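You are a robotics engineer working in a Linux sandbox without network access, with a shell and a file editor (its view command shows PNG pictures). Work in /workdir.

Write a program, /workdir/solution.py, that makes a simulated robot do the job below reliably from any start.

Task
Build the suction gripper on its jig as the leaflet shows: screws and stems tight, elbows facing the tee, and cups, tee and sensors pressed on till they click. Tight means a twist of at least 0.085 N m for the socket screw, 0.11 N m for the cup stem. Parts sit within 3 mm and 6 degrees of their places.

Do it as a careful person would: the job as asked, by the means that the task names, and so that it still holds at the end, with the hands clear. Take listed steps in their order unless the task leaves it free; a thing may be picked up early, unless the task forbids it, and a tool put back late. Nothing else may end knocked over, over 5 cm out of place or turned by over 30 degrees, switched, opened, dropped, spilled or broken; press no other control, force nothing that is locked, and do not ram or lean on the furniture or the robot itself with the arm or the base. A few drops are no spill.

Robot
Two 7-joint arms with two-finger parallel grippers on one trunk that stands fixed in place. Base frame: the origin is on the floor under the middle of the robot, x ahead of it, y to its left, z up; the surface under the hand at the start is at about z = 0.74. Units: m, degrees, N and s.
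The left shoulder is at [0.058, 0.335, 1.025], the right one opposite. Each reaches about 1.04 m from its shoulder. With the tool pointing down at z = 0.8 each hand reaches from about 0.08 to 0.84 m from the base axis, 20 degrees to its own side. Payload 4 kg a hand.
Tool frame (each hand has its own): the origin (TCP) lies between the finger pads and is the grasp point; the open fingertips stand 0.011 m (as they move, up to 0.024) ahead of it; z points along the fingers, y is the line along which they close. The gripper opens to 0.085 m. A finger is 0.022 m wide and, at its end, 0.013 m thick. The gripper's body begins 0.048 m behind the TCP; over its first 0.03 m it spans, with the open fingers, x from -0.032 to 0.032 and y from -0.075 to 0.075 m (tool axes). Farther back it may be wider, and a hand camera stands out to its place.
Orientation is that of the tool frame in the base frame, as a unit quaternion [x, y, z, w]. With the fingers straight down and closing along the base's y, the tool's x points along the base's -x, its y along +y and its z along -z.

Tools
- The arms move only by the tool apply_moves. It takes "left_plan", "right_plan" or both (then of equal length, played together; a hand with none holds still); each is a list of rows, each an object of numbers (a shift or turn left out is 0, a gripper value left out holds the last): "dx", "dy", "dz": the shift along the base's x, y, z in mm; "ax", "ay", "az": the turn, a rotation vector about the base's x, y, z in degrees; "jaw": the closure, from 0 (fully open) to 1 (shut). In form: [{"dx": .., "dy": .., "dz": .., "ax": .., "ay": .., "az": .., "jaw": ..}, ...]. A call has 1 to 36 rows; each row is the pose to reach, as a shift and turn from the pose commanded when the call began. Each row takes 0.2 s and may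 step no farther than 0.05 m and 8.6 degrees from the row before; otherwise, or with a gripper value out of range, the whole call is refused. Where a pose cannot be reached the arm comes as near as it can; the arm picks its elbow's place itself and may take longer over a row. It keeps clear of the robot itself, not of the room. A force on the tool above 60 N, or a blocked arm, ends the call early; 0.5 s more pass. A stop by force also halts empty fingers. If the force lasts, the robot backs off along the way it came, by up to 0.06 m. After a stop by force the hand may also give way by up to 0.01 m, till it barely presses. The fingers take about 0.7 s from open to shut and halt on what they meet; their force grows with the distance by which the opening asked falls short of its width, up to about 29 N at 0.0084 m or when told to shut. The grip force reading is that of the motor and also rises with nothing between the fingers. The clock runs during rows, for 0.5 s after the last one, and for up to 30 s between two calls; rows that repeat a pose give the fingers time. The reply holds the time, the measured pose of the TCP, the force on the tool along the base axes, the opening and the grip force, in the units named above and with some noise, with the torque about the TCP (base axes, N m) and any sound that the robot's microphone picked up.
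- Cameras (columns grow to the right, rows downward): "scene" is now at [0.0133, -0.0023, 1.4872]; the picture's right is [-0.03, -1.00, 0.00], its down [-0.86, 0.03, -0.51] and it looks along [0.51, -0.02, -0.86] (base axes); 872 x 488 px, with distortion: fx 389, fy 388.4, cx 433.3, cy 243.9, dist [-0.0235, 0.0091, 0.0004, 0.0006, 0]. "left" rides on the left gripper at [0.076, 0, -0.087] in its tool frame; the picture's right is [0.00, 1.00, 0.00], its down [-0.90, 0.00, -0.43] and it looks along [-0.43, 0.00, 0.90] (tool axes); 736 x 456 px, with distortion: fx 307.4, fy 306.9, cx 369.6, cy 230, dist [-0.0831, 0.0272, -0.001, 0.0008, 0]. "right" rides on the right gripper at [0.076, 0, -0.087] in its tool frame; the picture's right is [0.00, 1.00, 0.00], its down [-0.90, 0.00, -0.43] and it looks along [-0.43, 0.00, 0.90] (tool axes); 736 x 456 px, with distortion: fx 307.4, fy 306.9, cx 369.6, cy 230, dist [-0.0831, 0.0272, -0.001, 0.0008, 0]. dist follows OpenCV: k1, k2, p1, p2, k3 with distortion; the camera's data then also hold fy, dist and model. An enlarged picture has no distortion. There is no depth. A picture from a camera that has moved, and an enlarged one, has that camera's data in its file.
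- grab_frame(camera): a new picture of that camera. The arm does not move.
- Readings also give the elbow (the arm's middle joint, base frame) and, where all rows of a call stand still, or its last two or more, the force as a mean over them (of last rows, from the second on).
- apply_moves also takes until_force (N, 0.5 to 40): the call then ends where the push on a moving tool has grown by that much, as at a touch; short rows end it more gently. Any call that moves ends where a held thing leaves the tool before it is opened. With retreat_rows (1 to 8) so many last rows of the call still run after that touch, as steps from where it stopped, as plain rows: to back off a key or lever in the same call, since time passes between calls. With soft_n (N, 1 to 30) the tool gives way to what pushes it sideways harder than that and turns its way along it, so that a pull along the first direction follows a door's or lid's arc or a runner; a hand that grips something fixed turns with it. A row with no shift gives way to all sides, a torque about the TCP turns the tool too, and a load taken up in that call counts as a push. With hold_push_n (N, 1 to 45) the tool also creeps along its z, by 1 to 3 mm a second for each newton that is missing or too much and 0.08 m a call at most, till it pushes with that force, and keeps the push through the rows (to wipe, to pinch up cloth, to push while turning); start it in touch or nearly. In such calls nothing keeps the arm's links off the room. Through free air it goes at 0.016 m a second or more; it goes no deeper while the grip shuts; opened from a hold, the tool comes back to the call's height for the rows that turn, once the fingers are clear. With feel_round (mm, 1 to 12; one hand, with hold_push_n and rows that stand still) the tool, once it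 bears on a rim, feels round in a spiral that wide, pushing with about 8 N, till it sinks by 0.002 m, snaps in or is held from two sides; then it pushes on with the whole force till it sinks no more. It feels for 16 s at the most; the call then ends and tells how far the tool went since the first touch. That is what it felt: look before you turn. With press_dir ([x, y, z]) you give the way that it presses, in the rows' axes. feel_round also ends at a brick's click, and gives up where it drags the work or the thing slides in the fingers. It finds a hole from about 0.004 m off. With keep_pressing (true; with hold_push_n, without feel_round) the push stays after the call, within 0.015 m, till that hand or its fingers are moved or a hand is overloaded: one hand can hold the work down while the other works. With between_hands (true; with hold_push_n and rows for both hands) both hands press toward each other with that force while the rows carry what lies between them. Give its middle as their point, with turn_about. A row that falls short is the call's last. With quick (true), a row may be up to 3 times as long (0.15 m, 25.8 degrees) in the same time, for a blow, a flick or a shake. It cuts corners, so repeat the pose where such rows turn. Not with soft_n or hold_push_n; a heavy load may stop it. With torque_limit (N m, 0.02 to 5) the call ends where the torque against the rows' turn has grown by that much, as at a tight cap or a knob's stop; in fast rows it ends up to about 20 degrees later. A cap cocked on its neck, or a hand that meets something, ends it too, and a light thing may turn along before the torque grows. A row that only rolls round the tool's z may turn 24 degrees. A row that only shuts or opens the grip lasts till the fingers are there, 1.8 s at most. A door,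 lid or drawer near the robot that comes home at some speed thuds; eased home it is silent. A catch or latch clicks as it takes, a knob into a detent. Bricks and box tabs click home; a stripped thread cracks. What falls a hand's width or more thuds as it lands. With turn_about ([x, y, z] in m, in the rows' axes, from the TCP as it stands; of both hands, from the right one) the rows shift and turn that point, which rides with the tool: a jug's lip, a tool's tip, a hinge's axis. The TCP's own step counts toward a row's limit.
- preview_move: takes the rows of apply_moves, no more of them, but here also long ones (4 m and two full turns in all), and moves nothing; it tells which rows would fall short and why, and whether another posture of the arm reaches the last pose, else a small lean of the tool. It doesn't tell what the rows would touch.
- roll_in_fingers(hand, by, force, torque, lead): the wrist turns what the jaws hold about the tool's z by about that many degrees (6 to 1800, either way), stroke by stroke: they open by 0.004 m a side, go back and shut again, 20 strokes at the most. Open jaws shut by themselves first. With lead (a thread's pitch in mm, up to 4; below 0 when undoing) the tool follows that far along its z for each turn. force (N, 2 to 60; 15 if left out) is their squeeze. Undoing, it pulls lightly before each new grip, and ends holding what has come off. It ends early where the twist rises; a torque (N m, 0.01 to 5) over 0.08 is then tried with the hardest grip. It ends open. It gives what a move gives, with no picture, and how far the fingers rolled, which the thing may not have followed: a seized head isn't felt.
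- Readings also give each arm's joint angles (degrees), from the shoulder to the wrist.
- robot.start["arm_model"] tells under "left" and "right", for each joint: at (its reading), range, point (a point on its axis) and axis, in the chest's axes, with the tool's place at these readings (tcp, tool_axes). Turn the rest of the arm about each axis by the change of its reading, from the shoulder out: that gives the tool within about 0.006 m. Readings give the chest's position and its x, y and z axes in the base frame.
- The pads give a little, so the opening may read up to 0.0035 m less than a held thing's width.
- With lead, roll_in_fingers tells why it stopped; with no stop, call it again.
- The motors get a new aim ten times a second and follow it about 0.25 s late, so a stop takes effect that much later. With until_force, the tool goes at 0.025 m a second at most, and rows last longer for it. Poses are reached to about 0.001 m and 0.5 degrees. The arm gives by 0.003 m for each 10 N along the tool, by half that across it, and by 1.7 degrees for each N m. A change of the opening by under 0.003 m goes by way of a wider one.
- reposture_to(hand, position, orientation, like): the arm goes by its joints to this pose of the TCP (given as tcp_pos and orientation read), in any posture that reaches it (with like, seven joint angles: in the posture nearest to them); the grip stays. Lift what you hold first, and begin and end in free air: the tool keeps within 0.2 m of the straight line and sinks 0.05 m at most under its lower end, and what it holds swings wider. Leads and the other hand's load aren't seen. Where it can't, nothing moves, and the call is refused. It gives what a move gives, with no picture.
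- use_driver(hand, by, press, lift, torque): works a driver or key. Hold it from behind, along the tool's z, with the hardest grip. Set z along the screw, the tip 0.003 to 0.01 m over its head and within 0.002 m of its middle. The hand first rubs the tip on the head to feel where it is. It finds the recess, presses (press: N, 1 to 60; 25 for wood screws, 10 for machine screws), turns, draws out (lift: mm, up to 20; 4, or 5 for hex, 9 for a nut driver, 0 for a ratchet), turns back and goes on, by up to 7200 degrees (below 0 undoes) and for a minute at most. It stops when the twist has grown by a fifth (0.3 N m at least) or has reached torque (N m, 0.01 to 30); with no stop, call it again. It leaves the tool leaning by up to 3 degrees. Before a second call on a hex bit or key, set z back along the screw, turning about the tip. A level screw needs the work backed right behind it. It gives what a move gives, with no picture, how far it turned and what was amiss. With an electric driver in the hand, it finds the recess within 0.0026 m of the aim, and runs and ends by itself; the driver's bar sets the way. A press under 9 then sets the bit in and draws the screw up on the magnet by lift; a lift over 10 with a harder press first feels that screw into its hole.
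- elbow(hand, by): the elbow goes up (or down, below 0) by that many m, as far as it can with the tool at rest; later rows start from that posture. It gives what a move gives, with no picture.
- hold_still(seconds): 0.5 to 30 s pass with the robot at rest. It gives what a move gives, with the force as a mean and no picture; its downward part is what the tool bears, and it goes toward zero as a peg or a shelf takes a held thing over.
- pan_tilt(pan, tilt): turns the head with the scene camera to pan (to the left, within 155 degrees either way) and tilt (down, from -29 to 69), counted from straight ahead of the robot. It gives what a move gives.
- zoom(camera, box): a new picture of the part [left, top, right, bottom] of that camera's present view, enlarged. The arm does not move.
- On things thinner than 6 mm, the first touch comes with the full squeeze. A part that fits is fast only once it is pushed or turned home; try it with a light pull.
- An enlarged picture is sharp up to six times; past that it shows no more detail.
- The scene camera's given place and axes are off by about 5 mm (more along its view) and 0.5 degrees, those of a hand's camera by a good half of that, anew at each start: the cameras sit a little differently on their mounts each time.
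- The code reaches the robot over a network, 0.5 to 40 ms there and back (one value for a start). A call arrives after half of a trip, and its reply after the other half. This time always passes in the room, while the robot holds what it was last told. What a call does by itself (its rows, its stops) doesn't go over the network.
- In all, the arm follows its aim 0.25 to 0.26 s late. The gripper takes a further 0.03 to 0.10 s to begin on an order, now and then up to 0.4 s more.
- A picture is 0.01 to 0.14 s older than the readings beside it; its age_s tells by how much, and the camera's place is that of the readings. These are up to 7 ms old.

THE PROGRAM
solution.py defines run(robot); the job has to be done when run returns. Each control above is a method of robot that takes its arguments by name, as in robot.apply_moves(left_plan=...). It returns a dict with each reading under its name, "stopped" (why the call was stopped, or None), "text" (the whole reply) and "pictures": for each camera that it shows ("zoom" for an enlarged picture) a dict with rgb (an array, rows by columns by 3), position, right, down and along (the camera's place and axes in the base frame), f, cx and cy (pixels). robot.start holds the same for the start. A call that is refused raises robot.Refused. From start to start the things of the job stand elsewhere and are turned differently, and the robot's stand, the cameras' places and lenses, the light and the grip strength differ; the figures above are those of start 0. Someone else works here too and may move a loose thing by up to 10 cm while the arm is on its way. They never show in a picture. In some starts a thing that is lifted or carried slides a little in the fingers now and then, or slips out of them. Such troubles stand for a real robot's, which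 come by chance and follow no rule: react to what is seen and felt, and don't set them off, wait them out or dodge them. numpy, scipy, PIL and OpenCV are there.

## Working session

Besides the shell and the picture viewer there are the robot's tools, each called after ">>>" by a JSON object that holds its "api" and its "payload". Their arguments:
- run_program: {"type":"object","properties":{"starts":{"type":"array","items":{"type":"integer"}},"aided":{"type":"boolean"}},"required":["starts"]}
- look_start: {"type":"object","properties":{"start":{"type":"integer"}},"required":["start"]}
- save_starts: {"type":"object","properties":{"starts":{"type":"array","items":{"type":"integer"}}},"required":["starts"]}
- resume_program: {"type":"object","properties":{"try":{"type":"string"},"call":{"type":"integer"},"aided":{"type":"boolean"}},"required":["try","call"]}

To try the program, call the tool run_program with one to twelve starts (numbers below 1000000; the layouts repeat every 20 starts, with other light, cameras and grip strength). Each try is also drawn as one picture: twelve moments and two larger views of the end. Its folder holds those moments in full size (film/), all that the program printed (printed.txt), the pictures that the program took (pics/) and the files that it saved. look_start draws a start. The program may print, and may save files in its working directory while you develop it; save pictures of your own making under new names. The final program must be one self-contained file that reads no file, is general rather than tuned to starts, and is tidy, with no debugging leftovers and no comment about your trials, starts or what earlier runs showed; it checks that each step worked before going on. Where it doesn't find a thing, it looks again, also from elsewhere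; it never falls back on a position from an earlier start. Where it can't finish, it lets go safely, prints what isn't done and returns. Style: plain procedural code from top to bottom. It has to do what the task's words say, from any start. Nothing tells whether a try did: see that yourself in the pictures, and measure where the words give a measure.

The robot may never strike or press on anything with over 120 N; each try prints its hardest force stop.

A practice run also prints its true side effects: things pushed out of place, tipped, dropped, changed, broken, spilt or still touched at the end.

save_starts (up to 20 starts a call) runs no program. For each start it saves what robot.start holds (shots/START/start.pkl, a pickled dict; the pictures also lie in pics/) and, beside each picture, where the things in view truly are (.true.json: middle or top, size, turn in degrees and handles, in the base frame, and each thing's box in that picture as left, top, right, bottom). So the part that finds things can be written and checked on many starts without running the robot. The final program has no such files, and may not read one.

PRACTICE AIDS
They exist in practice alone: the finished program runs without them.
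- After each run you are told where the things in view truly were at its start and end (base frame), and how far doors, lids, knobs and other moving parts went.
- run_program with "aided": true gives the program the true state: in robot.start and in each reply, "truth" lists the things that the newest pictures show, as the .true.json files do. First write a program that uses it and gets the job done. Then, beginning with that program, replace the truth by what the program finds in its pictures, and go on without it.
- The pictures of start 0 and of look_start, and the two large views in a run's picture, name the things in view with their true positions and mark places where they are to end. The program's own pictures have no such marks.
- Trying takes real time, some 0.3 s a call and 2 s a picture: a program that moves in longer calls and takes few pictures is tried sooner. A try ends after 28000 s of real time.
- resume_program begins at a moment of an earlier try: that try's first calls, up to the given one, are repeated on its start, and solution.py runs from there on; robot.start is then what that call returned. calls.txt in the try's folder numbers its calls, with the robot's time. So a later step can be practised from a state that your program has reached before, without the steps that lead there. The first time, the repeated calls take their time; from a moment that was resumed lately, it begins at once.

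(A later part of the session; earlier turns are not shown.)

```bash
cd /workdir && cat src/d_arms.py src/e_survey.py; cat dev/lib.py dev/hooks.py dev/mk.sh
```

```text
# ---------------------------------------------------------------- the arms

HANDS = ("left", "right")
SIDE = dict(left=1, right=-1)
OTHER = dict(left="right", right="left")
WIDE = 85.0
TRAVEL = 965.0
STATE = {}
AIMS = {}


def act(control, **arguments):
    reply = getattr(STATE["robot"], control)(**arguments)
    if "left_tcp_pos" in reply:
        STATE["reading"] = reply
    return reply


def reading(hand, name):
    return np.array(STATE["reading"][f"{hand}_{name}"], float)


def measured(hand):
    result = pose(*reading(hand, "tcp_pos") * 1000)
    result[:3, :3] = Rotation.from_quat(reading(hand, "orientation")).as_matrix()
    return result


def note_aim(hand, aim=None, doubt=None):
    """Keeps track of the pose last commanded, which lies nearer to the truth than a reading does.

    After a stop it is only known from the readings; doubt is its variance in square mm.
    """
    now = measured(hand)
    if aim is None or norm(now[:3, 3] - aim[:3, 3]) > 5 or norm(turn_between(now, aim)) > 2:
        AIMS[hand] = now, 0.4
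    else:
        doubt = AIMS[hand][1] if doubt is None else doubt
        gain = doubt / (doubt + 0.6)
        AIMS[hand] = nudged(aim, gain * (now[:3, 3] - aim[:3, 3])), doubt * (1 - gain)


def tool(hand):
    """The best estimate of the tool's pose."""
    aim, doubt = AIMS[hand]
    now = measured(hand)
    return nudged(now, (aim[:3, 3] - now[:3, 3]) * 0.4 / (doubt + 0.6))


def opening(hand):
    return float(reading(hand, "opening")) * 1000


def downward(x, y, z, yaw):
    return pose(x, y, z, yaw, 180)


def tool_yaw(frame):
    return heading(frame[:3, 1]) - 90


def tip(width):
    """How far the fingertips stand ahead of the tool's origin at this opening."""
    return np.sqrt(57.15 ** 2 - (width / 2 - 5.9) ** 2) - 32.77


def rectangle(x, inner, outer, z):
    return np.array([[-x, inner, z], [x, inner, z], [x, outer, z], [-x, outer, z]], float)


@functools.lru_cache
def gripper(width):
    """The hand as a shape in its tool frame."""
    inner, end = width / 2, tip(width)
    finger = joined(box(-11, 11, inner, inner + 14, end - 8, end),
                    prism(rectangle(11, inner, inner + 36, end - 32), rectangle(11, inner, inner + 14, end - 8)),
                    prism(rectangle(20, inner, 79, -35), rectangle(20, inner, inner + 36, max(end - 31, -34))),
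                    box(-20, 20, inner, 79, -48, -35))
    return joined(finger, placed(finger, pose(yaw=180)), box(-38, 38, -76, 76, -140, -48),
                  box(-55, -38, -40, 40, -140, -55), box(38, 100, -22, 22, -140, -82), box(-55, 55, -55, 55, -290, -140))


def fingers(width):
    """The two fingers alone, which is all of the hand that can hide things from its camera."""
    return dict(NOTHING, planes=gripper(round(width, 1))["planes"][:8])


def jaw(width):
    return float(np.clip((85.3 - width) / 85.7, 0, 1))


def posture(hand, goal, margin=8):
    """Joint angles that reach the pose with the elbow up and a little outward, or None."""
    model = STATE["robot"].start["arm_model"][hand]
    joints = np.array(model["point"]) * 1000
    upper, fore = norm(joints[3] - joints[1]), norm(joints[5] - joints[3])
    shoulder = joints[1] + np.array(STATE["robot"].start["chest position"]) * 1000
    span = goal[:3, 3] - goal[:3, 2] * norm(np.array(model["tcp"]) * 1000 - joints[5]) - shoulder
    if not abs(upper - fore) + 1 < norm(span) < upper + fore - 12:
        return None
    bend = 180 - np.degrees(np.arccos((upper ** 2 + fore ** 2 - span @ span) / (2 * upper * fore)))
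    lift = np.degrees(np.arcsin(fore * np.sin(np.radians(bend)) / norm(span)))
    limits = np.array(model["range"])
    for swivel in (20, 35, 5, 50, -10):
        arm = Rotation.from_euler("ZYZ", [heading(span), angle_between(span, (0, 0, 1)), -SIDE[hand] * swivel],
                                  degrees=True) * Rotation.from_euler("y", -lift, degrees=True)
        wrist = (arm * Rotation.from_euler("y", bend, degrees=True)).inv() * Rotation.from_matrix(goal[:3, :3])
        angles = np.r_[arm.as_euler("ZYZ", degrees=True), bend, wrist.as_euler("ZYZ", degrees=True) + (0, 0, 180)]
        angles = wrapped(angles * (-SIDE[hand], 1, SIDE[hand], 1, SIDE[hand], 1, SIDE[hand]))
        if (angles > limits[:, 0] + margin).all() and (angles < limits[:, 1] - margin).all():
            return angles
    return None


def row(shift=(0, 0, 0), turn=(0, 0, 0), width=None):
    result = dict(zip(("dx", "dy", "dz", "ax", "ay", "az"), map(float, (*shift, *turn))))
    return result if width is None else dict(result, jaw=jaw(width))


def play(hand, rows, **options):
    reply = act("apply_moves", **{f"{hand}_plan": rows}, **options)
    last = [rows[-1][key] for key in ("dx", "dy", "dz", "ax", "ay", "az")]
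    if reply["stopped"] or {"hold_push_n", "turn_about"} & set(options):
        note_aim(hand)
    elif any(last):
        note_aim(hand, nudged(AIMS[hand][0], last[:3], last[3:]))
    return reply


def route(hand, stations, step=40.0):
    """The poses on straight ways from station to station, turning the way round that the wrist can follow."""
    poses = []
    for start, goal in zip(stations, stations[1:]):
        before, after = posture(hand, start), posture(hand, goal)
        spin = 0.0 if before is None or after is None else SIDE[hand] * (before[6] - after[6])
        spin = spin + turn_between(nudged(start, turn=(0, 0, spin)), goal)[2] if abs(spin) > 120 else 0.0
        rest = turn_between(nudged(start, turn=(0, 0, spin)), goal)
        shift = goal[:3, 3] - start[:3, 3]
        count = int(max(norm(shift) / step, (abs(spin) + norm(rest)) / 8.2)) + 1
        poses += [nudged(nudged(start, turn=(0, 0, spin * part)), shift * part, rest * part)
                  for part in np.arange(1, count + 1) / count]
        poses.append(goal)
    return poses


def glide(hand, *stations, width=None, step=40.0, **options):
    """Moves the tool from station to station, and gives the last reply."""
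    start = AIMS[hand][0]
    poses = route(hand, [start, *stations], step)
    poses = poses[:-1] if "until_force" in options else poses
    while True:
        rows = []
        while poses and len(rows) < 36 and norm(turn_between(start, poses[0])) < 170:
            last = poses.pop(0)
            rows.append(row(last[:3, 3] - start[:3, 3], turn_between(start, last), width))
        reply = play(hand, rows, **options)
        if reply["stopped"] or not poses:
            return reply
        start = AIMS[hand][0]


def arrived(hand, goal, shift=3.0, turn=2.0):
    return norm(tool(hand)[:3, 3] - goal[:3, 3]) < shift and norm(turn_between(tool(hand), goal)) < turn


def swing(hand, goal):
    """Goes through free air by the joints, which also brings the elbow back to its place."""
    angles = posture(hand, goal)
    try:
        act("reposture_to", hand=hand, position=(goal[:3, 3] / 1000).tolist(),
            orientation=Rotation.from_matrix(goal[:3, :3]).as_quat().tolist(),
            **({} if angles is None else dict(like=angles.tolist())))
        note_aim(hand, goal, 0.0)
    except STATE["robot"].Refused:
        glide(hand, goal)


def rise(hand):
    if tool(hand)[2, 3] < TRAVEL - 10:
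        glide(hand, at_height(tool(hand), TRAVEL))


def park(hand):
    goal = downward(370, 450 * SIDE[hand], 980, 30 * SIDE[hand])
    if not arrived(hand, goal, 10, 10):
        rise(hand)
        swing(hand, goal)


def travel(hand, goal, width):
    """Brings the empty hand to a pose from above, with the other hand out of the way."""
    park(OTHER[hand])
    rise(hand)
    swing(hand, at_height(goal, max(TRAVEL, goal[2, 3])))
    glide(hand, goal, width=width)
    return arrived(hand, goal)


def set_opening(hand, width):
    """Opens or shuts the fingers; 0 gives the hardest grip."""
    play(hand, [row(width=width if width else -1)])
    return opening(hand)


# ---------------------------------------------------------------- the cameras

NOMINAL_MOUNT = pose(76, 0, -87, pitch=-25.52) @ pose(yaw=90)
MOUNTS = dict(left=NOMINAL_MOUNT, right=NOMINAL_MOUNT, scene=np.eye(4))
FINGER_MARKS = ((11, 1.52, -25, 11, 1.52, 4), (11, 6.55, -25, 11, 6.55, 4), (11, 1.5, -26.5, 11, 7, -26.5),
                (-11, 0, -20, -11, 0, 2), (-6, 0, 11, 6, 0, 11))


def camera_pose(data):
    result = np.eye(4)
    result[:3] = np.c_[data["right"], data["down"], data["along"], np.array(data["position"]) * 1000]
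    return result


def photo(camera, point=None, span=None):
    """A picture without distortion; with a point, enlarged till it shows about span mm from top to bottom there."""
    lens = STATE["robot"].start["pictures"][camera]
    size = np.array(lens["rgb"].shape[1::-1], float)
    middle, half = size / 2, size / 2
    if point is not None:
        local = carried(inv(tool(camera) @ MOUNTS[camera] if camera in HANDS else camera_pose(lens)), point)
        aside = local[:2] / local[2]
        half = size / 2 * np.clip(span / local[2] * lens["f"] / size[1], 1 / 6, 1)
        middle = aside * (1 + lens.get("dist", [0])[0] * min(aside @ aside, 1)) * lens["f"] + (lens["cx"], lens["cy"])
        middle = np.clip(middle, half, size - half)
    data = act("zoom", camera=camera, box=[*(middle - half).tolist(), *(middle + half).tolist()])["pictures"]["zoom"]
    picture = dict(rgb=np.asarray(data["rgb"]), f=data["f"], centre=np.array([data["cx"], data["cy"]]), source=camera)
    if camera not in HANDS:
        return dict(picture, camera=MOUNTS[camera] @ camera_pose(data))
    holder = camera_pose(data) @ inv(NOMINAL_MOUNT)
    holder = nudged(holder, (tool(camera)[:3, 3] - holder[:3, 3]) * 0.7, turn_between(holder, tool(camera)) / 2)
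    return dict(picture, tool=holder, camera=holder @ MOUNTS[camera], opening=opening(camera))



def hiding(picture, point, without=()):
    """What may stand in the way in this picture of the place."""
    near = others(point, 120, without)
    hand = picture["source"]
    return joined(near, placed(fingers(picture["opening"]), picture["tool"])) if hand in HANDS else near


def calibrate(hand):
    """Finds where the hand's camera really sits, from the edges of the open fingers in its pictures."""
    inner = opening(hand) / 2
    marks = both(lambda s: lines((1, 0, -1), 1.0, *(((x0, s * (inner + y0), z0), (x1, s * (inner + y1), z1))
                 for x0, y0, z0, x1, y1, z1 in FINGER_MARKS)))
    lens = pose(*NOMINAL_MOUNT[:3, 3])
    marks = placed(marks, inv(lens))
    pictures = [dict(photo(hand, carried(tool(hand), (4, side * (inner + 3), -8)), 42), camera=NOMINAL_MOUNT)
                for side in (-1, 1)]
    shifts = np.vstack([grid(11, 0.8) + (0, 0, z) for z in np.arange(-14, 14.1, 0.8)])
    scores = sum(searched(picture, marks, [lens], shifts, 0.8)[0] for picture in pictures)
    seen, share = fitted(pictures, marks, nudged(lens, shifts[scores.argmax()]), (4, 4, 4, 0.3, 0.3, 0.3),
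                         reach=1.0, prior=lens)
    MOUNTS[hand] = lens @ inv(seen) @ NOMINAL_MOUNT
    return share


# ---------------------------------------------------------------- finding the things

def overview():
    """Enlarged pictures of the whole work area from the head, with both arms out of the way."""
    for hand in HANDS:
        park(hand)
    return [photo("scene", point, 330) for point in STATE["views"]]


def work_area(step):
    centre = STATE["views"][1]
    ticks = np.meshgrid(np.arange(-215, 245, step), np.arange(-440, 440, step), [0.0])
    return np.array(ticks).reshape(3, -1).T + centre


def changed(picture, before, places):
    """Tells for each place whether the picture differs there from the one before."""
    now, then = (cv2.GaussianBlur(tones(item), (0, 0), 1.0) for item in (picture, before))
    change = norm(now * np.median(then / now, axis=(0, 1)) - then, axis=2)
    mask = cv2.dilate((change > max(0.8, 4 * np.median(change))).astype(np.uint8), np.ones((11, 11), np.uint8))
    pixels = np.round(project(picture, places + (0, 0, 5))).astype(int)
    return mask[np.clip(pixels[:, 1], 0, len(mask) - 1), np.clip(pixels[:, 0], 0, mask.shape[1] - 1)] > 0


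def sightings(kind, pictures, points, step, fallen, before=None, count=4):
    """The likeliest poses of such a part near these points, the best first, each with its score."""
    guesses = ways_to_rest(kind, np.degrees(2 * step / norm(np.ptp(SHAPES[kind]["corners"], axis=0))) * 1.3, fallen)
    places = free_places(points)
    nearest = np.argmin([norm(project(picture, places) / picture["rgb"].shape[1::-1] - 0.5, axis=1)
                         for picture in pictures], axis=0)
    found = []
    for i, picture in enumerate(pictures):
        shifts = places[(nearest == i) & within(picture, project(picture, places))]
        shifts = shifts if before is None else shifts[changed(picture, before[i], shifts)]
        if len(shifts):
            screen = joined(others(shifts.mean(0), 400), hiding(picture, (0, 0, 0)))
            scores, choices = searched(picture, SHAPES[kind], guesses, shifts, step, screen)
            for _ in range(count):
                best = scores.argmax()
                found.append((scores[best], nudged(guesses[choices[best]], shifts[best]), picture))
                scores[norm(shifts - shifts[best], axis=1) < 20] = 0
    return sorted((item for item in found if item[0] > 0), key=lambda item: -item[0])[:count]


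def find_fixture(name, picture, centre, yaws, radius, step):
    guesses = [pose(*centre[:2], TABLE, yaw) for yaw in yaws]
    frame, _ = best_match(picture, SHAPES[name], guesses, grid(radius, step), step)
    frame, share = fitted([picture], SHAPES[name], frame, (2 * step, 2 * step, 0, 0, 0, 4), reach=step)
    put(name, frame)
    return share > 0.45


def measure_fixture(name, hand):
    """Looks at the jig or the tray from close by."""
    frame = THINGS[name]
    travel(hand, downward(*frame[:2, 3] + (15, 0), TRAVEL - 30, 0), WIDE)
    picture = photo(hand, frame[:3, 3], 300)
    screen = hiding(picture, frame[:3, 3], [name])
    frame, _ = best_match(picture, SHAPES[name], [nudged(frame, turn=(0, 0, a)) for a in (-2, 0, 2)], grid(30, 2), 2, screen)
    frame, share = fitted([picture], SHAPES[name], frame, (3, 3, 0, 0, 0, 2), screen)
    put(name, frame)
    return share > 0.45


def survey():
    """Sets up the cameras and finds all things. Tells whether the jig and the tray were found."""
    for hand in HANDS:
        park(hand)
        set_opening(hand, WIDE)
        calibrate(hand)
    MOUNTS["scene"] = np.eye(4)
    wide, near = photo("scene"), photo("scene", (450, 0, TABLE), 620)
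    if not find_fixture("jig", near, (450, 0), range(60, 121, 5), 260, 6):
        return False
    if not find_fixture("tray", near, THINGS["jig"][:2, 3] + (40, 230), range(-44, 45, 4), 150, 6):
        return False
    STATE["views"] = [THINGS["jig"][:3, 3] + (55, y, 0) for y in (-270, 0, 270)]
    pictures = overview()
    rough = THINGS["jig"][:3, 3] + THINGS["tray"][:3, 3]
    if not (measure_fixture("tray", "left") and measure_fixture("jig", "left")):
        return False

    centre = pose(*(THINGS["jig"][:3, 3] + THINGS["tray"][:3, 3]) / 2)
    known = placed(joined(BODIES["jig"], BODIES["tray"]), inv(centre))
    seen, _ = fitted([near, *pictures], known, pose(*rough / 2), (10, 10, 8, 0.5, 0.5, 0.7), reach=6)
    MOUNTS["scene"] = centre @ inv(seen)
    for picture in (wide, *pictures):
        picture["camera"] = MOUNTS["scene"] @ picture["camera"]
    STATE["overview"] = pictures

    find_fixture("leaflet", wide, THINGS["jig"][:2, 3] + (270, 0), range(-30, 31, 3), 220, 8)
    put("neighbour", pose(*THINGS["jig"][:3, 3]))
    for name, slot in TRAY_SLOTS.items():
        put(name, THINGS["tray"] @ pose(*slot))
    points = work_area(5)
    points = points[norm(points - THINGS["jig"][:3, 3], axis=1) < 300]
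    for name in ("bar", "block", "cup 1", "cup 2", "elbow 1", "elbow 2", "spacer 1", "spacer 2"):
        kind = kind_of(name)
        step = 4.0 if kind in ("bar", "block") else 2.5
        for score, frame, picture in sightings(kind, pictures, work_area(step), step, False, count=1):
            frame = at_height(frame, TABLE + 16 * (kind == "bar"))
            frame, share = fitted([picture], SHAPES[kind], frame, (6, 6, 0, 0, 0, 8), others(frame[:3, 3], 120), 8 if kind == "bar" else step)
            if share > 0.4:
                put(name, frame)
    if "bar" in THINGS:
        put("rest", at_height(THINGS["bar"], TABLE))
    return True
import sys,pickle,glob,json,time
sys.path.insert(0,'/workdir/dev')
from mont import mont
for _f in sorted(glob.glob('/workdir/src/[a-z]_*.py')): exec(compile(open(_f).read(),_f,'exec'))
np.set_printoptions(suppress=True,precision=2,linewidth=170)
def oldpic(entry):
    import fit as F
    q=F.corr(entry); c=np.eye(4); c[:3,:3]=np.stack([q['right'],q['down'],q['along']],1); c[:3,3]=q['position']*1000
    return dict(rgb=q['rgb'],camera=c,f=q['f'],centre=np.array([q['cx'],q['cy']]))
def overlay(pic,shape,frame,screen=NOTHING,im=None,col=(255,0,255),crop=None,size=None):
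    im=pic['rgb'].copy() if im is None else im
    e=outline(shape,frame,pic['camera'][:3,3],screen,1500); px=drawn(pic,e,frame)[0] if len(e) else np.zeros((0,2))
    k=1;o=np.zeros(2)
    if crop:
        c=project(pic,carried(frame,shape['corners'])); m=(c.min(0)+c.max(0))/2; half=np.ptp(c,axis=0).max()/2*crop; k=size/2/half; o=m-half
        im=cv2.warpAffine(im,np.array([[k,0,-o[0]*k],[0,k,-o[1]*k]]),(size,size),flags=cv2.INTER_CUBIC)
    for u,v in (px-o)*k:
        if abs(u)<5000 and abs(v)<5000: cv2.circle(im,(int(round(u*16)),int(round(v*16))),14,col,-1,cv2.LINE_AA,4)
    return im
def label(im,t):
    im=np.ascontiguousarray(im); cv2.putText(im,t,(3,14),0,0.45,(0,0,0),3); cv2.putText(im,t,(3,14),0,0.45,(255,255,0),1); return im
def desc(T): return '(%.1f %.1f %.1f) yaw %.1f lean %.1f'%(*T[:3,3],heading(T[:3,0]),lean(T))
def load(run):
    run=glob.glob('/workdir/runs/'+run+'*')[0] if not run.startswith('/') else run
    out=[]
    with open(run+'/pics.pkl','rb') as f:
        while True:
            try: q=pickle.load(f)
            except EOFError: break
            q['rgb']=cv2.imdecode(q.pop('png'),1); out.append(q)
    return out

# ---- dev hooks
import pickle,sys,time
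LOG=[]; TAG=['']
_photo=photo; _act=act
def act(control,**kw):
    r=_act(control,**kw)
    if control=='zoom': STATE['raw']=camera_pose(r['pictures']['zoom'])
    if 'truth' in r: STATE['truth']=r['truth']
    return r
def photo(camera,point=None,span=None):
    p=_photo(camera,point,span)
    q={k:v for k,v in p.items() if k!='rgb'}; q['png']=cv2.imencode('.png',p['rgb'],[cv2.IMWRITE_PNG_COMPRESSION,1])[1]
    q.update(raw=STATE['raw'],tag=TAG[0] or sys._getframe(1).f_code.co_name,point=point,truth=STATE.get('truth'),reading={k:v for k,v in STATE['reading'].items() if k not in('pictures','truth','text')},mount=MOUNTS[camera].copy())
    with open('pics.pkl','ab') as f: pickle.dump(q,f)
    LOG.append(0); p['n']=len(LOG)-1
    return p
def desc(T): return '(%.1f %.1f %.1f) yaw %.1f lean %.1f'%(*T[:3,3],heading(T[:3,0]),lean(T))
#!/bin/sh
cd /workdir; cat $(ls src/[a-y]_*.py) dev/hooks.py $1 > solution.py; python3 -m py_compile solution.py
```

```bash
cd /workdir && ls runs shots start0/pics | head -90; cat dev/p18.py; ls /tmp/*.png 2>/dev/null | head -50
```

```text
runs:
001_start0
003_start0
004_start0
005_start0
006_start0
007_start0
008_start0
009_start0
010_start0
011_start0
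012_start1
012_start2
012_start3
012_start4
012_start5
012_start6
012_start7
012_start8
013_start0
014_start0
015_start0
016_start0
017_start0
017_start1
017_start10
017_start11
017_start2
017_start3
017_start4
017_start5
017_start6
017_start7
017_start8
017_start9
018_start0
019_start0

shots:
0
1
10
11
12
13
14
15
16
17
18
19
2
3
4
5
6
7
8
9

start0/pics:
000_left.json
000_left.png
000_right.json
000_right.png
000_scene.json
000_scene.png

def say(h,t,r=None):
    r=r or STATE['reading']
    print(t,h,'%.1f'%r['clock'],desc(tool(h)),'F',r[h+'_wrist_force'],'op %.1f'%opening(h),np.round(reading(h,'joint angles')).astype(int),r['stopped'],flush=True)
def meet(giver,between,at):
    axis=unit(np.array([0,0,1.])-between[:3,2]); best=None
    base=Rotation.align_vectors([(0,-SIDE[giver],0)],[axis])[0]
    for rho in range(0,360,15):
        T=pose(*at); T[:3,:3]=(Rotation.from_euler('y',rho,degrees=True)*base).as_matrix()
        if posture(giver,T) is None or posture(OTHER[giver],T@between) is None: continue
        c=T[2,2]+(T@between)[2,2]
        if best is None or c<best[0]: best=(c,T)
    return best
def run(robot):
    sys.stdout=open('out.txt','w')
    STATE['robot']=robot; act('hold_still',seconds=0.5)
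    for h in HANDS: swing(h,parked(h)); print(calibrate(h))
    L,R='left','right'
    TAG[0]='rep'; rng=np.random.default_rng(1)
    aim=downward(410,30,880,90); swing(L,at_height(aim,950)); play(L,[row((0,0,-35)),row((0,0,-70)),row((0,0,-70))])
    for k in range(30):
        d=np.r_[rng.normal(0,1.2,2)*(k%2==0),10 if k%2 else -10]
        if k>=20: d[:2]=0
        if k%2==0: play(L,[row(d*(1,1,0.1)),row(d*(1,1,.5)),row(d)],until_force=5)
        else: play(L,[row(d),row(d)])
        aim=nudged(aim,d); STATE['reading']=dict(STATE['reading'],aim=aim); photo(L,(410,50,760),200)
    glide(L,at_height(aim,950))
    for name,(x,y),z,w,foot in (('dowel',(463,211),760,8,745),('stem',(466,265),775,8.8,747),('sensor',(521,262),785,12,747),('tee',(572,219),768,14,747)):
        TAG[0]=name
        swing(L,downward(x,y,900,87)); glide(L,downward(x,y,z+tip(w)+45,87),width=w+12); glide(L,downward(x,y,z+tip(w),87),until_force=6); set_opening(L,0); say(L,'grip')
        held=inv(tool(L))@pose(x,y,foot,87); down=tool(L)
        glide(L,at_height(tool(L),900)); photo(L,carried(tool(L)@held,(0,0,12)),70)
        best=None
        for yaw in (0,90,180,270):
          for flip in (0,180):
            grasp=pose(0,0,0,yaw)@pose(pitch=90)@pose(yaw=flip)@pose((inv(held)[2,3]-tip(w)-3-11)*(-1 if flip==0 else 1),0,-(tip(8)-6))
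            b=held@grasp; m=meet(L,b,(400,-120,880))
            clear=min(gaps(carried(b,gripper(20.)['edges'][:,:3]),gripper(float(w))['planes']))
            print(yaw,flip,None if m is None else round(m[0],2),round(clear,1))
            if m is not None and clear>1.5 and (best is None or m[0]<best[0]-.05): best=(m[0],m[1],b)
        _,T,b=best
        glide(L,at_height(T,900),T); say(L,'meet'); print(desc(T))
        swing(R,T@b@pose(z=-120)); say(R,'standoff')
        glide(R,T@b@pose(z=-35),width=w+14 if name!='stem' else 32); say(R,'near'); photo(R,carried(tool(L)@held,(0,0,15)),70); photo(L,carried(tool(L)@held,(0,0,12)),70)
        if name in('dowel','stem'):
            glide(R,T@b,until_force=6); say(R,'in'); print(desc(T@b)); say(L,'giver')
            set_opening(R,0); say(R,'shut'); say(L,'giver'); set_opening(L,w+12); say(L,'open')
            glide(L,T@pose(z=-40)); say(L,'back'); say(R,'holder'); photo(L,carried(T@held,(0,0,20)),70); photo(R,carried(T@held,(0,0,20)),70)
            print([t for t in STATE['truth'] if norm(np.array(t['centre'])*1000-T[:3,3])<60])
            glide(L,T,until_force=6); say(L,'in'); set_opening(L,0); say(L,'shut'); set_opening(R,32); say(R,'open')
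        glide(R,T@b@pose(z=-120)); say(R,'away'); say(L,'holder')
        glide(L,at_height(T,900),at_height(down,900),nudged(down,(0,0,18))); say(L,'over'); glide(L,nudged(down,(0,0,-1)),until_force=4); say(L,'put'); set_opening(L,w+12); glide(L,at_height(down,900))
    sys.stdout.flush()
```

View /workdir/start0/pics/000_scene.png

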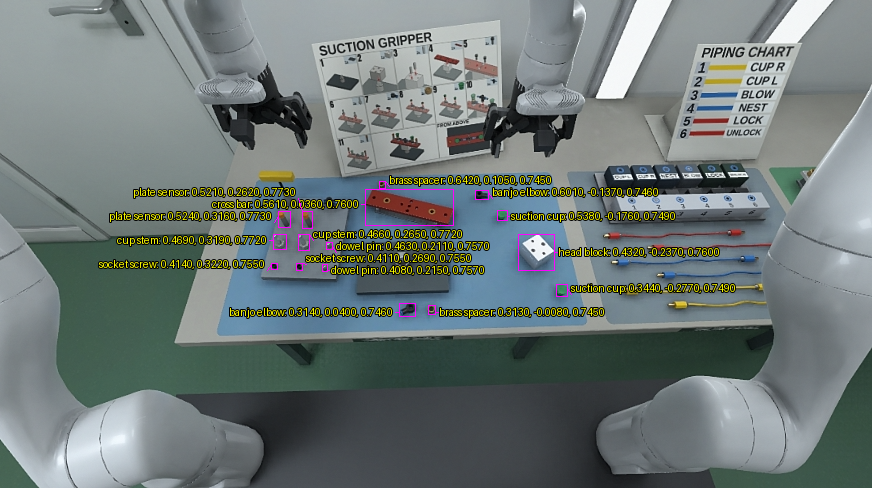

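```bash
cd /workdir && ls runs/001_start0 runs/001_start0/pics runs/003_start0/pics runs/018_start0 runs/019_start0 | head -150; ls *.png dev/*.png tmp 2>/dev/null | head
```

```text
runs/001_start0:
calls.txt
film
film.png
pics
printed.txt
solution.py

runs/001_start0/pics:
000_left.json
000_left.png
000_right.json
000_right.png
000_scene.json
000_scene.png
001_zoom.json
001_zoom.png
002_zoom.json
002_zoom.png
003_zoom.json
003_zoom.png
004_zoom.json
004_zoom.png
005_zoom.json
005_zoom.png
006_zoom.json
006_zoom.png
007_zoom.json
007_zoom.png

runs/003_start0/pics:
000_left.json
000_left.png
000_right.json
000_right.png
000_scene.json
000_scene.png
010_left.json
010_left.png
011_left.json
011_left.png
012_left.json
012_left.png
013_zoom.json
013_zoom.png
014_zoom.json
014_zoom.png
015_zoom.json
015_zoom.png
018_left.json
018_left.png
020_left.json
020_left.png
022_left.json
022_left.png
025_left.json
025_left.png
027_left.json
027_left.png

runs/018_start0:
calls.txt
film
film.png
out.txt
pics
pics.pkl
printed.txt
solution.py

runs/019_start0:
calls.txt
film
film.png
out.txt
pics
pics.pkl
printed.txt
solution.py
```

View /workdir/runs/001_start0/pics/001_zoom.png

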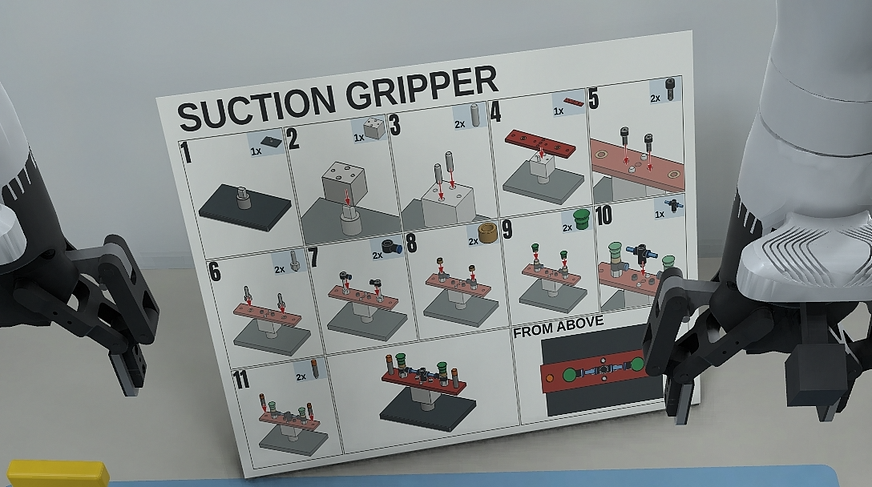

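View /workdir/runs/015_start0/film.png

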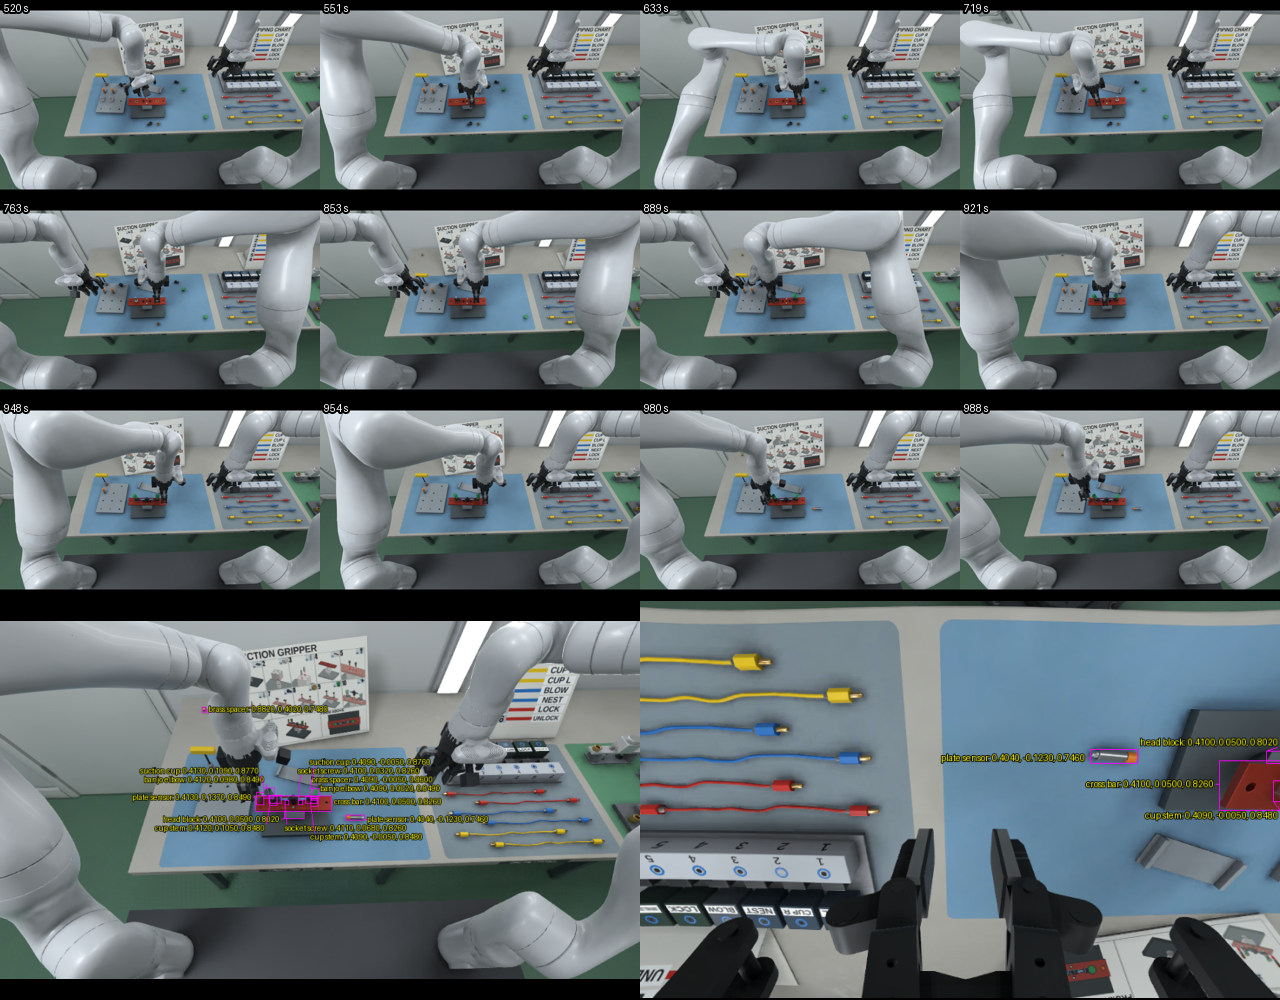

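```bash
cd /workdir && for d in runs/017_start* runs/012_start*; do echo $d $(stat -c '%y' $d/film.png | cut -c12-19) $(stat -c '%y' $d/pics/000_scene.png | cut -c12-19) $(tail -1 $d/calls.txt | cut -c1-60); done; cat runs/012_start2/printed.txt | head -60; cat runs/012_start2/solution.py | tail -60
```

```text
runs/017_start0 00:00:00 00:00:00 11 8.2 s zoom
runs/017_start1 00:00:00 00:00:00 11 22.2 s zoom
runs/017_start10 00:00:00 00:00:00 11 8.0 s zoom
runs/017_start11 00:00:00 00:00:00 11 8.4 s zoom
runs/017_start2 00:00:00 00:00:00 11 8.4 s zoom
runs/017_start3 00:00:00 00:00:00 11 7.2 s zoom
runs/017_start4 00:00:00 00:00:00 11 7.4 s zoom
runs/017_start5 00:00:00 00:00:00 11 9.1 s zoom
runs/017_start6 00:00:00 00:00:00 11 8.3 s zoom
runs/017_start7 00:00:00 00:00:00 11 9.2 s zoom
runs/017_start8 00:00:00 00:00:00 11 7.5 s zoom
runs/017_start9 00:00:00 00:00:00 11 20.9 s zoom
runs/012_start1 00:00:00 00:00:00 92 101.9 s apply_moves
runs/012_start2 00:00:00 00:00:00 104 108.1 s apply_moves
runs/012_start3 00:00:00 00:00:00 92 111.3 s apply_moves
runs/012_start4 00:00:00 00:00:00 104 109.3 s apply_moves
runs/012_start5 00:00:00 00:00:00 98 104.3 s apply_moves
runs/012_start6 00:00:00 00:00:00 104 119.8 s apply_moves
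runs/012_start7 00:00:00 00:00:00 98 112.8 s apply_moves
runs/012_start8 00:00:00 00:00:00 92 94.8 s apply_moves
def mm(hand,p,yaw=None,**kw): return go(hand,np.array(p)/1000,None if yaw is None else down(yaw),**kw)
def rel(hand,d,n=1,**kw): return call('apply_moves',**{hand+'_plan':[dict(dx=d[0]*(i+1)/n,dy=d[1]*(i+1)/n,dz=d[2]*(i+1)/n) for i in range(n)]},**kw)
def grip(hand,j): return call('apply_moves',**{hand+'_plan':[dict(jaw=j)]*2})
def pick(hand,xy,yaw,tz,w,tag):
    z=tz+tip(w)
    mm(hand,[*xy,900],yaw,jaw=jaw(w+16)); mm(hand,[*xy,z+20],yaw); mm(hand,[*xy,z],yaw,step=10)
    grip(hand,1); brief(hand,tag+' grip')
    rel(hand,[0,0,20],3); mm(hand,[*xy,910],yaw); brief(hand,tag+' up')
    snap(hand,tag+' held',[280,200,460,312])
def insert(hand,xy,yaw,z,depth,tag,push=10,feel=4):
    mm(hand,[*xy,max(z+20,910)],yaw); mm(hand,[*xy,z+10],yaw); mm(hand,[*xy,z+3],yaw); brief(hand,tag+' hover')
    snap(hand,tag+' hover',[250,180,490,328])
    rel(hand,[0,0,-depth-6],int(depth/3)+2,until_force=5); brief(hand,tag+' down')
    if pose(hand)[0][2]*1000>z-depth+2.5:
        call('apply_moves',**{hand+'_plan':[{}]*3},hold_push_n=push,feel_round=feel); brief(hand,tag+' feel')
def leave(hand,w,tag):
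    grip(hand,jaw(w+8)); brief(hand,tag+' open'); rel(hand,[0,0,60],3); r=snap(hand,tag+' done',[220,110,520,296])
def truth(*names):
    r=call('grab_frame',camera='scene')
    for t in r.get('truth',[]):
        if t['name'].split()[-1] in names: print('   T',t['name'],t['centre'],t['yaw'],t['tilt'],t['foot_top_z'])
J=np.array([410.2,50.7])
import sys
def near(T,name,p):
    c=[t for t in T if t['name'].endswith(name)]
    return min(c,key=lambda t:np.linalg.norm(np.array(t['centre'])*1000-p)) if c else None
def inhand(hand,name,tag):
    r=call('grab_frame',camera=hand); p,R=pose(hand)
    t=near(r['truth'],name,p*1000)
    if t is None: print('  ',tag,'not seen'); return None
    print('  ',tag,S['r']['clock'],np.round(R.inv().apply(np.array(t['centre'])-p)*1000),'yaw',round((t['yaw']-(R*down(0).inv()).as_euler('zyx',degrees=True)[0])%360),'tilt',t['tilt'],'op',S['r'][hand+'_opening'],S['r'][hand+'_gripper_force'],t['centre'],S['r']['stopped'] or '',[l for l in S['r']['text'].split('\n') if 'heard' in l])
    return t
def run(robot):
    sys.stdout=open('out.txt','w')
    init(robot)
    mm('left',[400,330,1000],0); mm('right',[400,-300,1000],0)
    T=call('grab_frame',camera='scene')['truth']
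    for hand,name,tz,w in (('right','block',762,52),('right','cup',742,22),('left','pin',760,8),('right','spacer',742,16),('left','sensor',786,12),('right','bar',757,44)):
        t=near(T,name,np.array([400,-200,750]) if hand=='right' else np.array([300,200,750]))
        if t is None: continue
        print(name,t['centre'])
        yaw={'block':(t['yaw']+90)%180-180,'bar':t['yaw'],'pin':t['yaw']+90,'sensor':t['yaw']+90}.get(name,0)
        xy=np.array(t['centre'][:2])*1000
        mm(hand,[*xy,900],yaw,jaw=jaw(w+14))
        t=inhand(hand,name,'above')
        if t is None: continue
        xy=np.array(t['centre'][:2])*1000
        if name=='block': yaw=(t['yaw']+90)%180-180
        z=tz+tip(w)
        mm(hand,[*xy,z+30],yaw); mm(hand,[*xy,z],yaw,until_force=10)
        grip(hand,1); inhand(hand,name,'grip')
        mm(hand,[*xy,900],yaw); inhand(hand,name,'up')
        if S['r'][hand+'_opening']>0.003:
            mm(hand,[420,0,900],yaw); inhand(hand,name,'carried')
        if S['r'][hand+'_opening']>0.003:
            mm(hand,[*xy,900],yaw); mm(hand,[*xy,z+18],yaw); inhand(hand,name,'back')
            mm(hand,[*xy,z],yaw,until_force=5)
        grip(hand,jaw(w+14)); rel(hand,[0,0,100],3)
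        if name in('cup','pin','spacer','sensor'): mm(hand,[400,330 if hand=='left' else -300,950],0)
    sys.stdout.flush()
```

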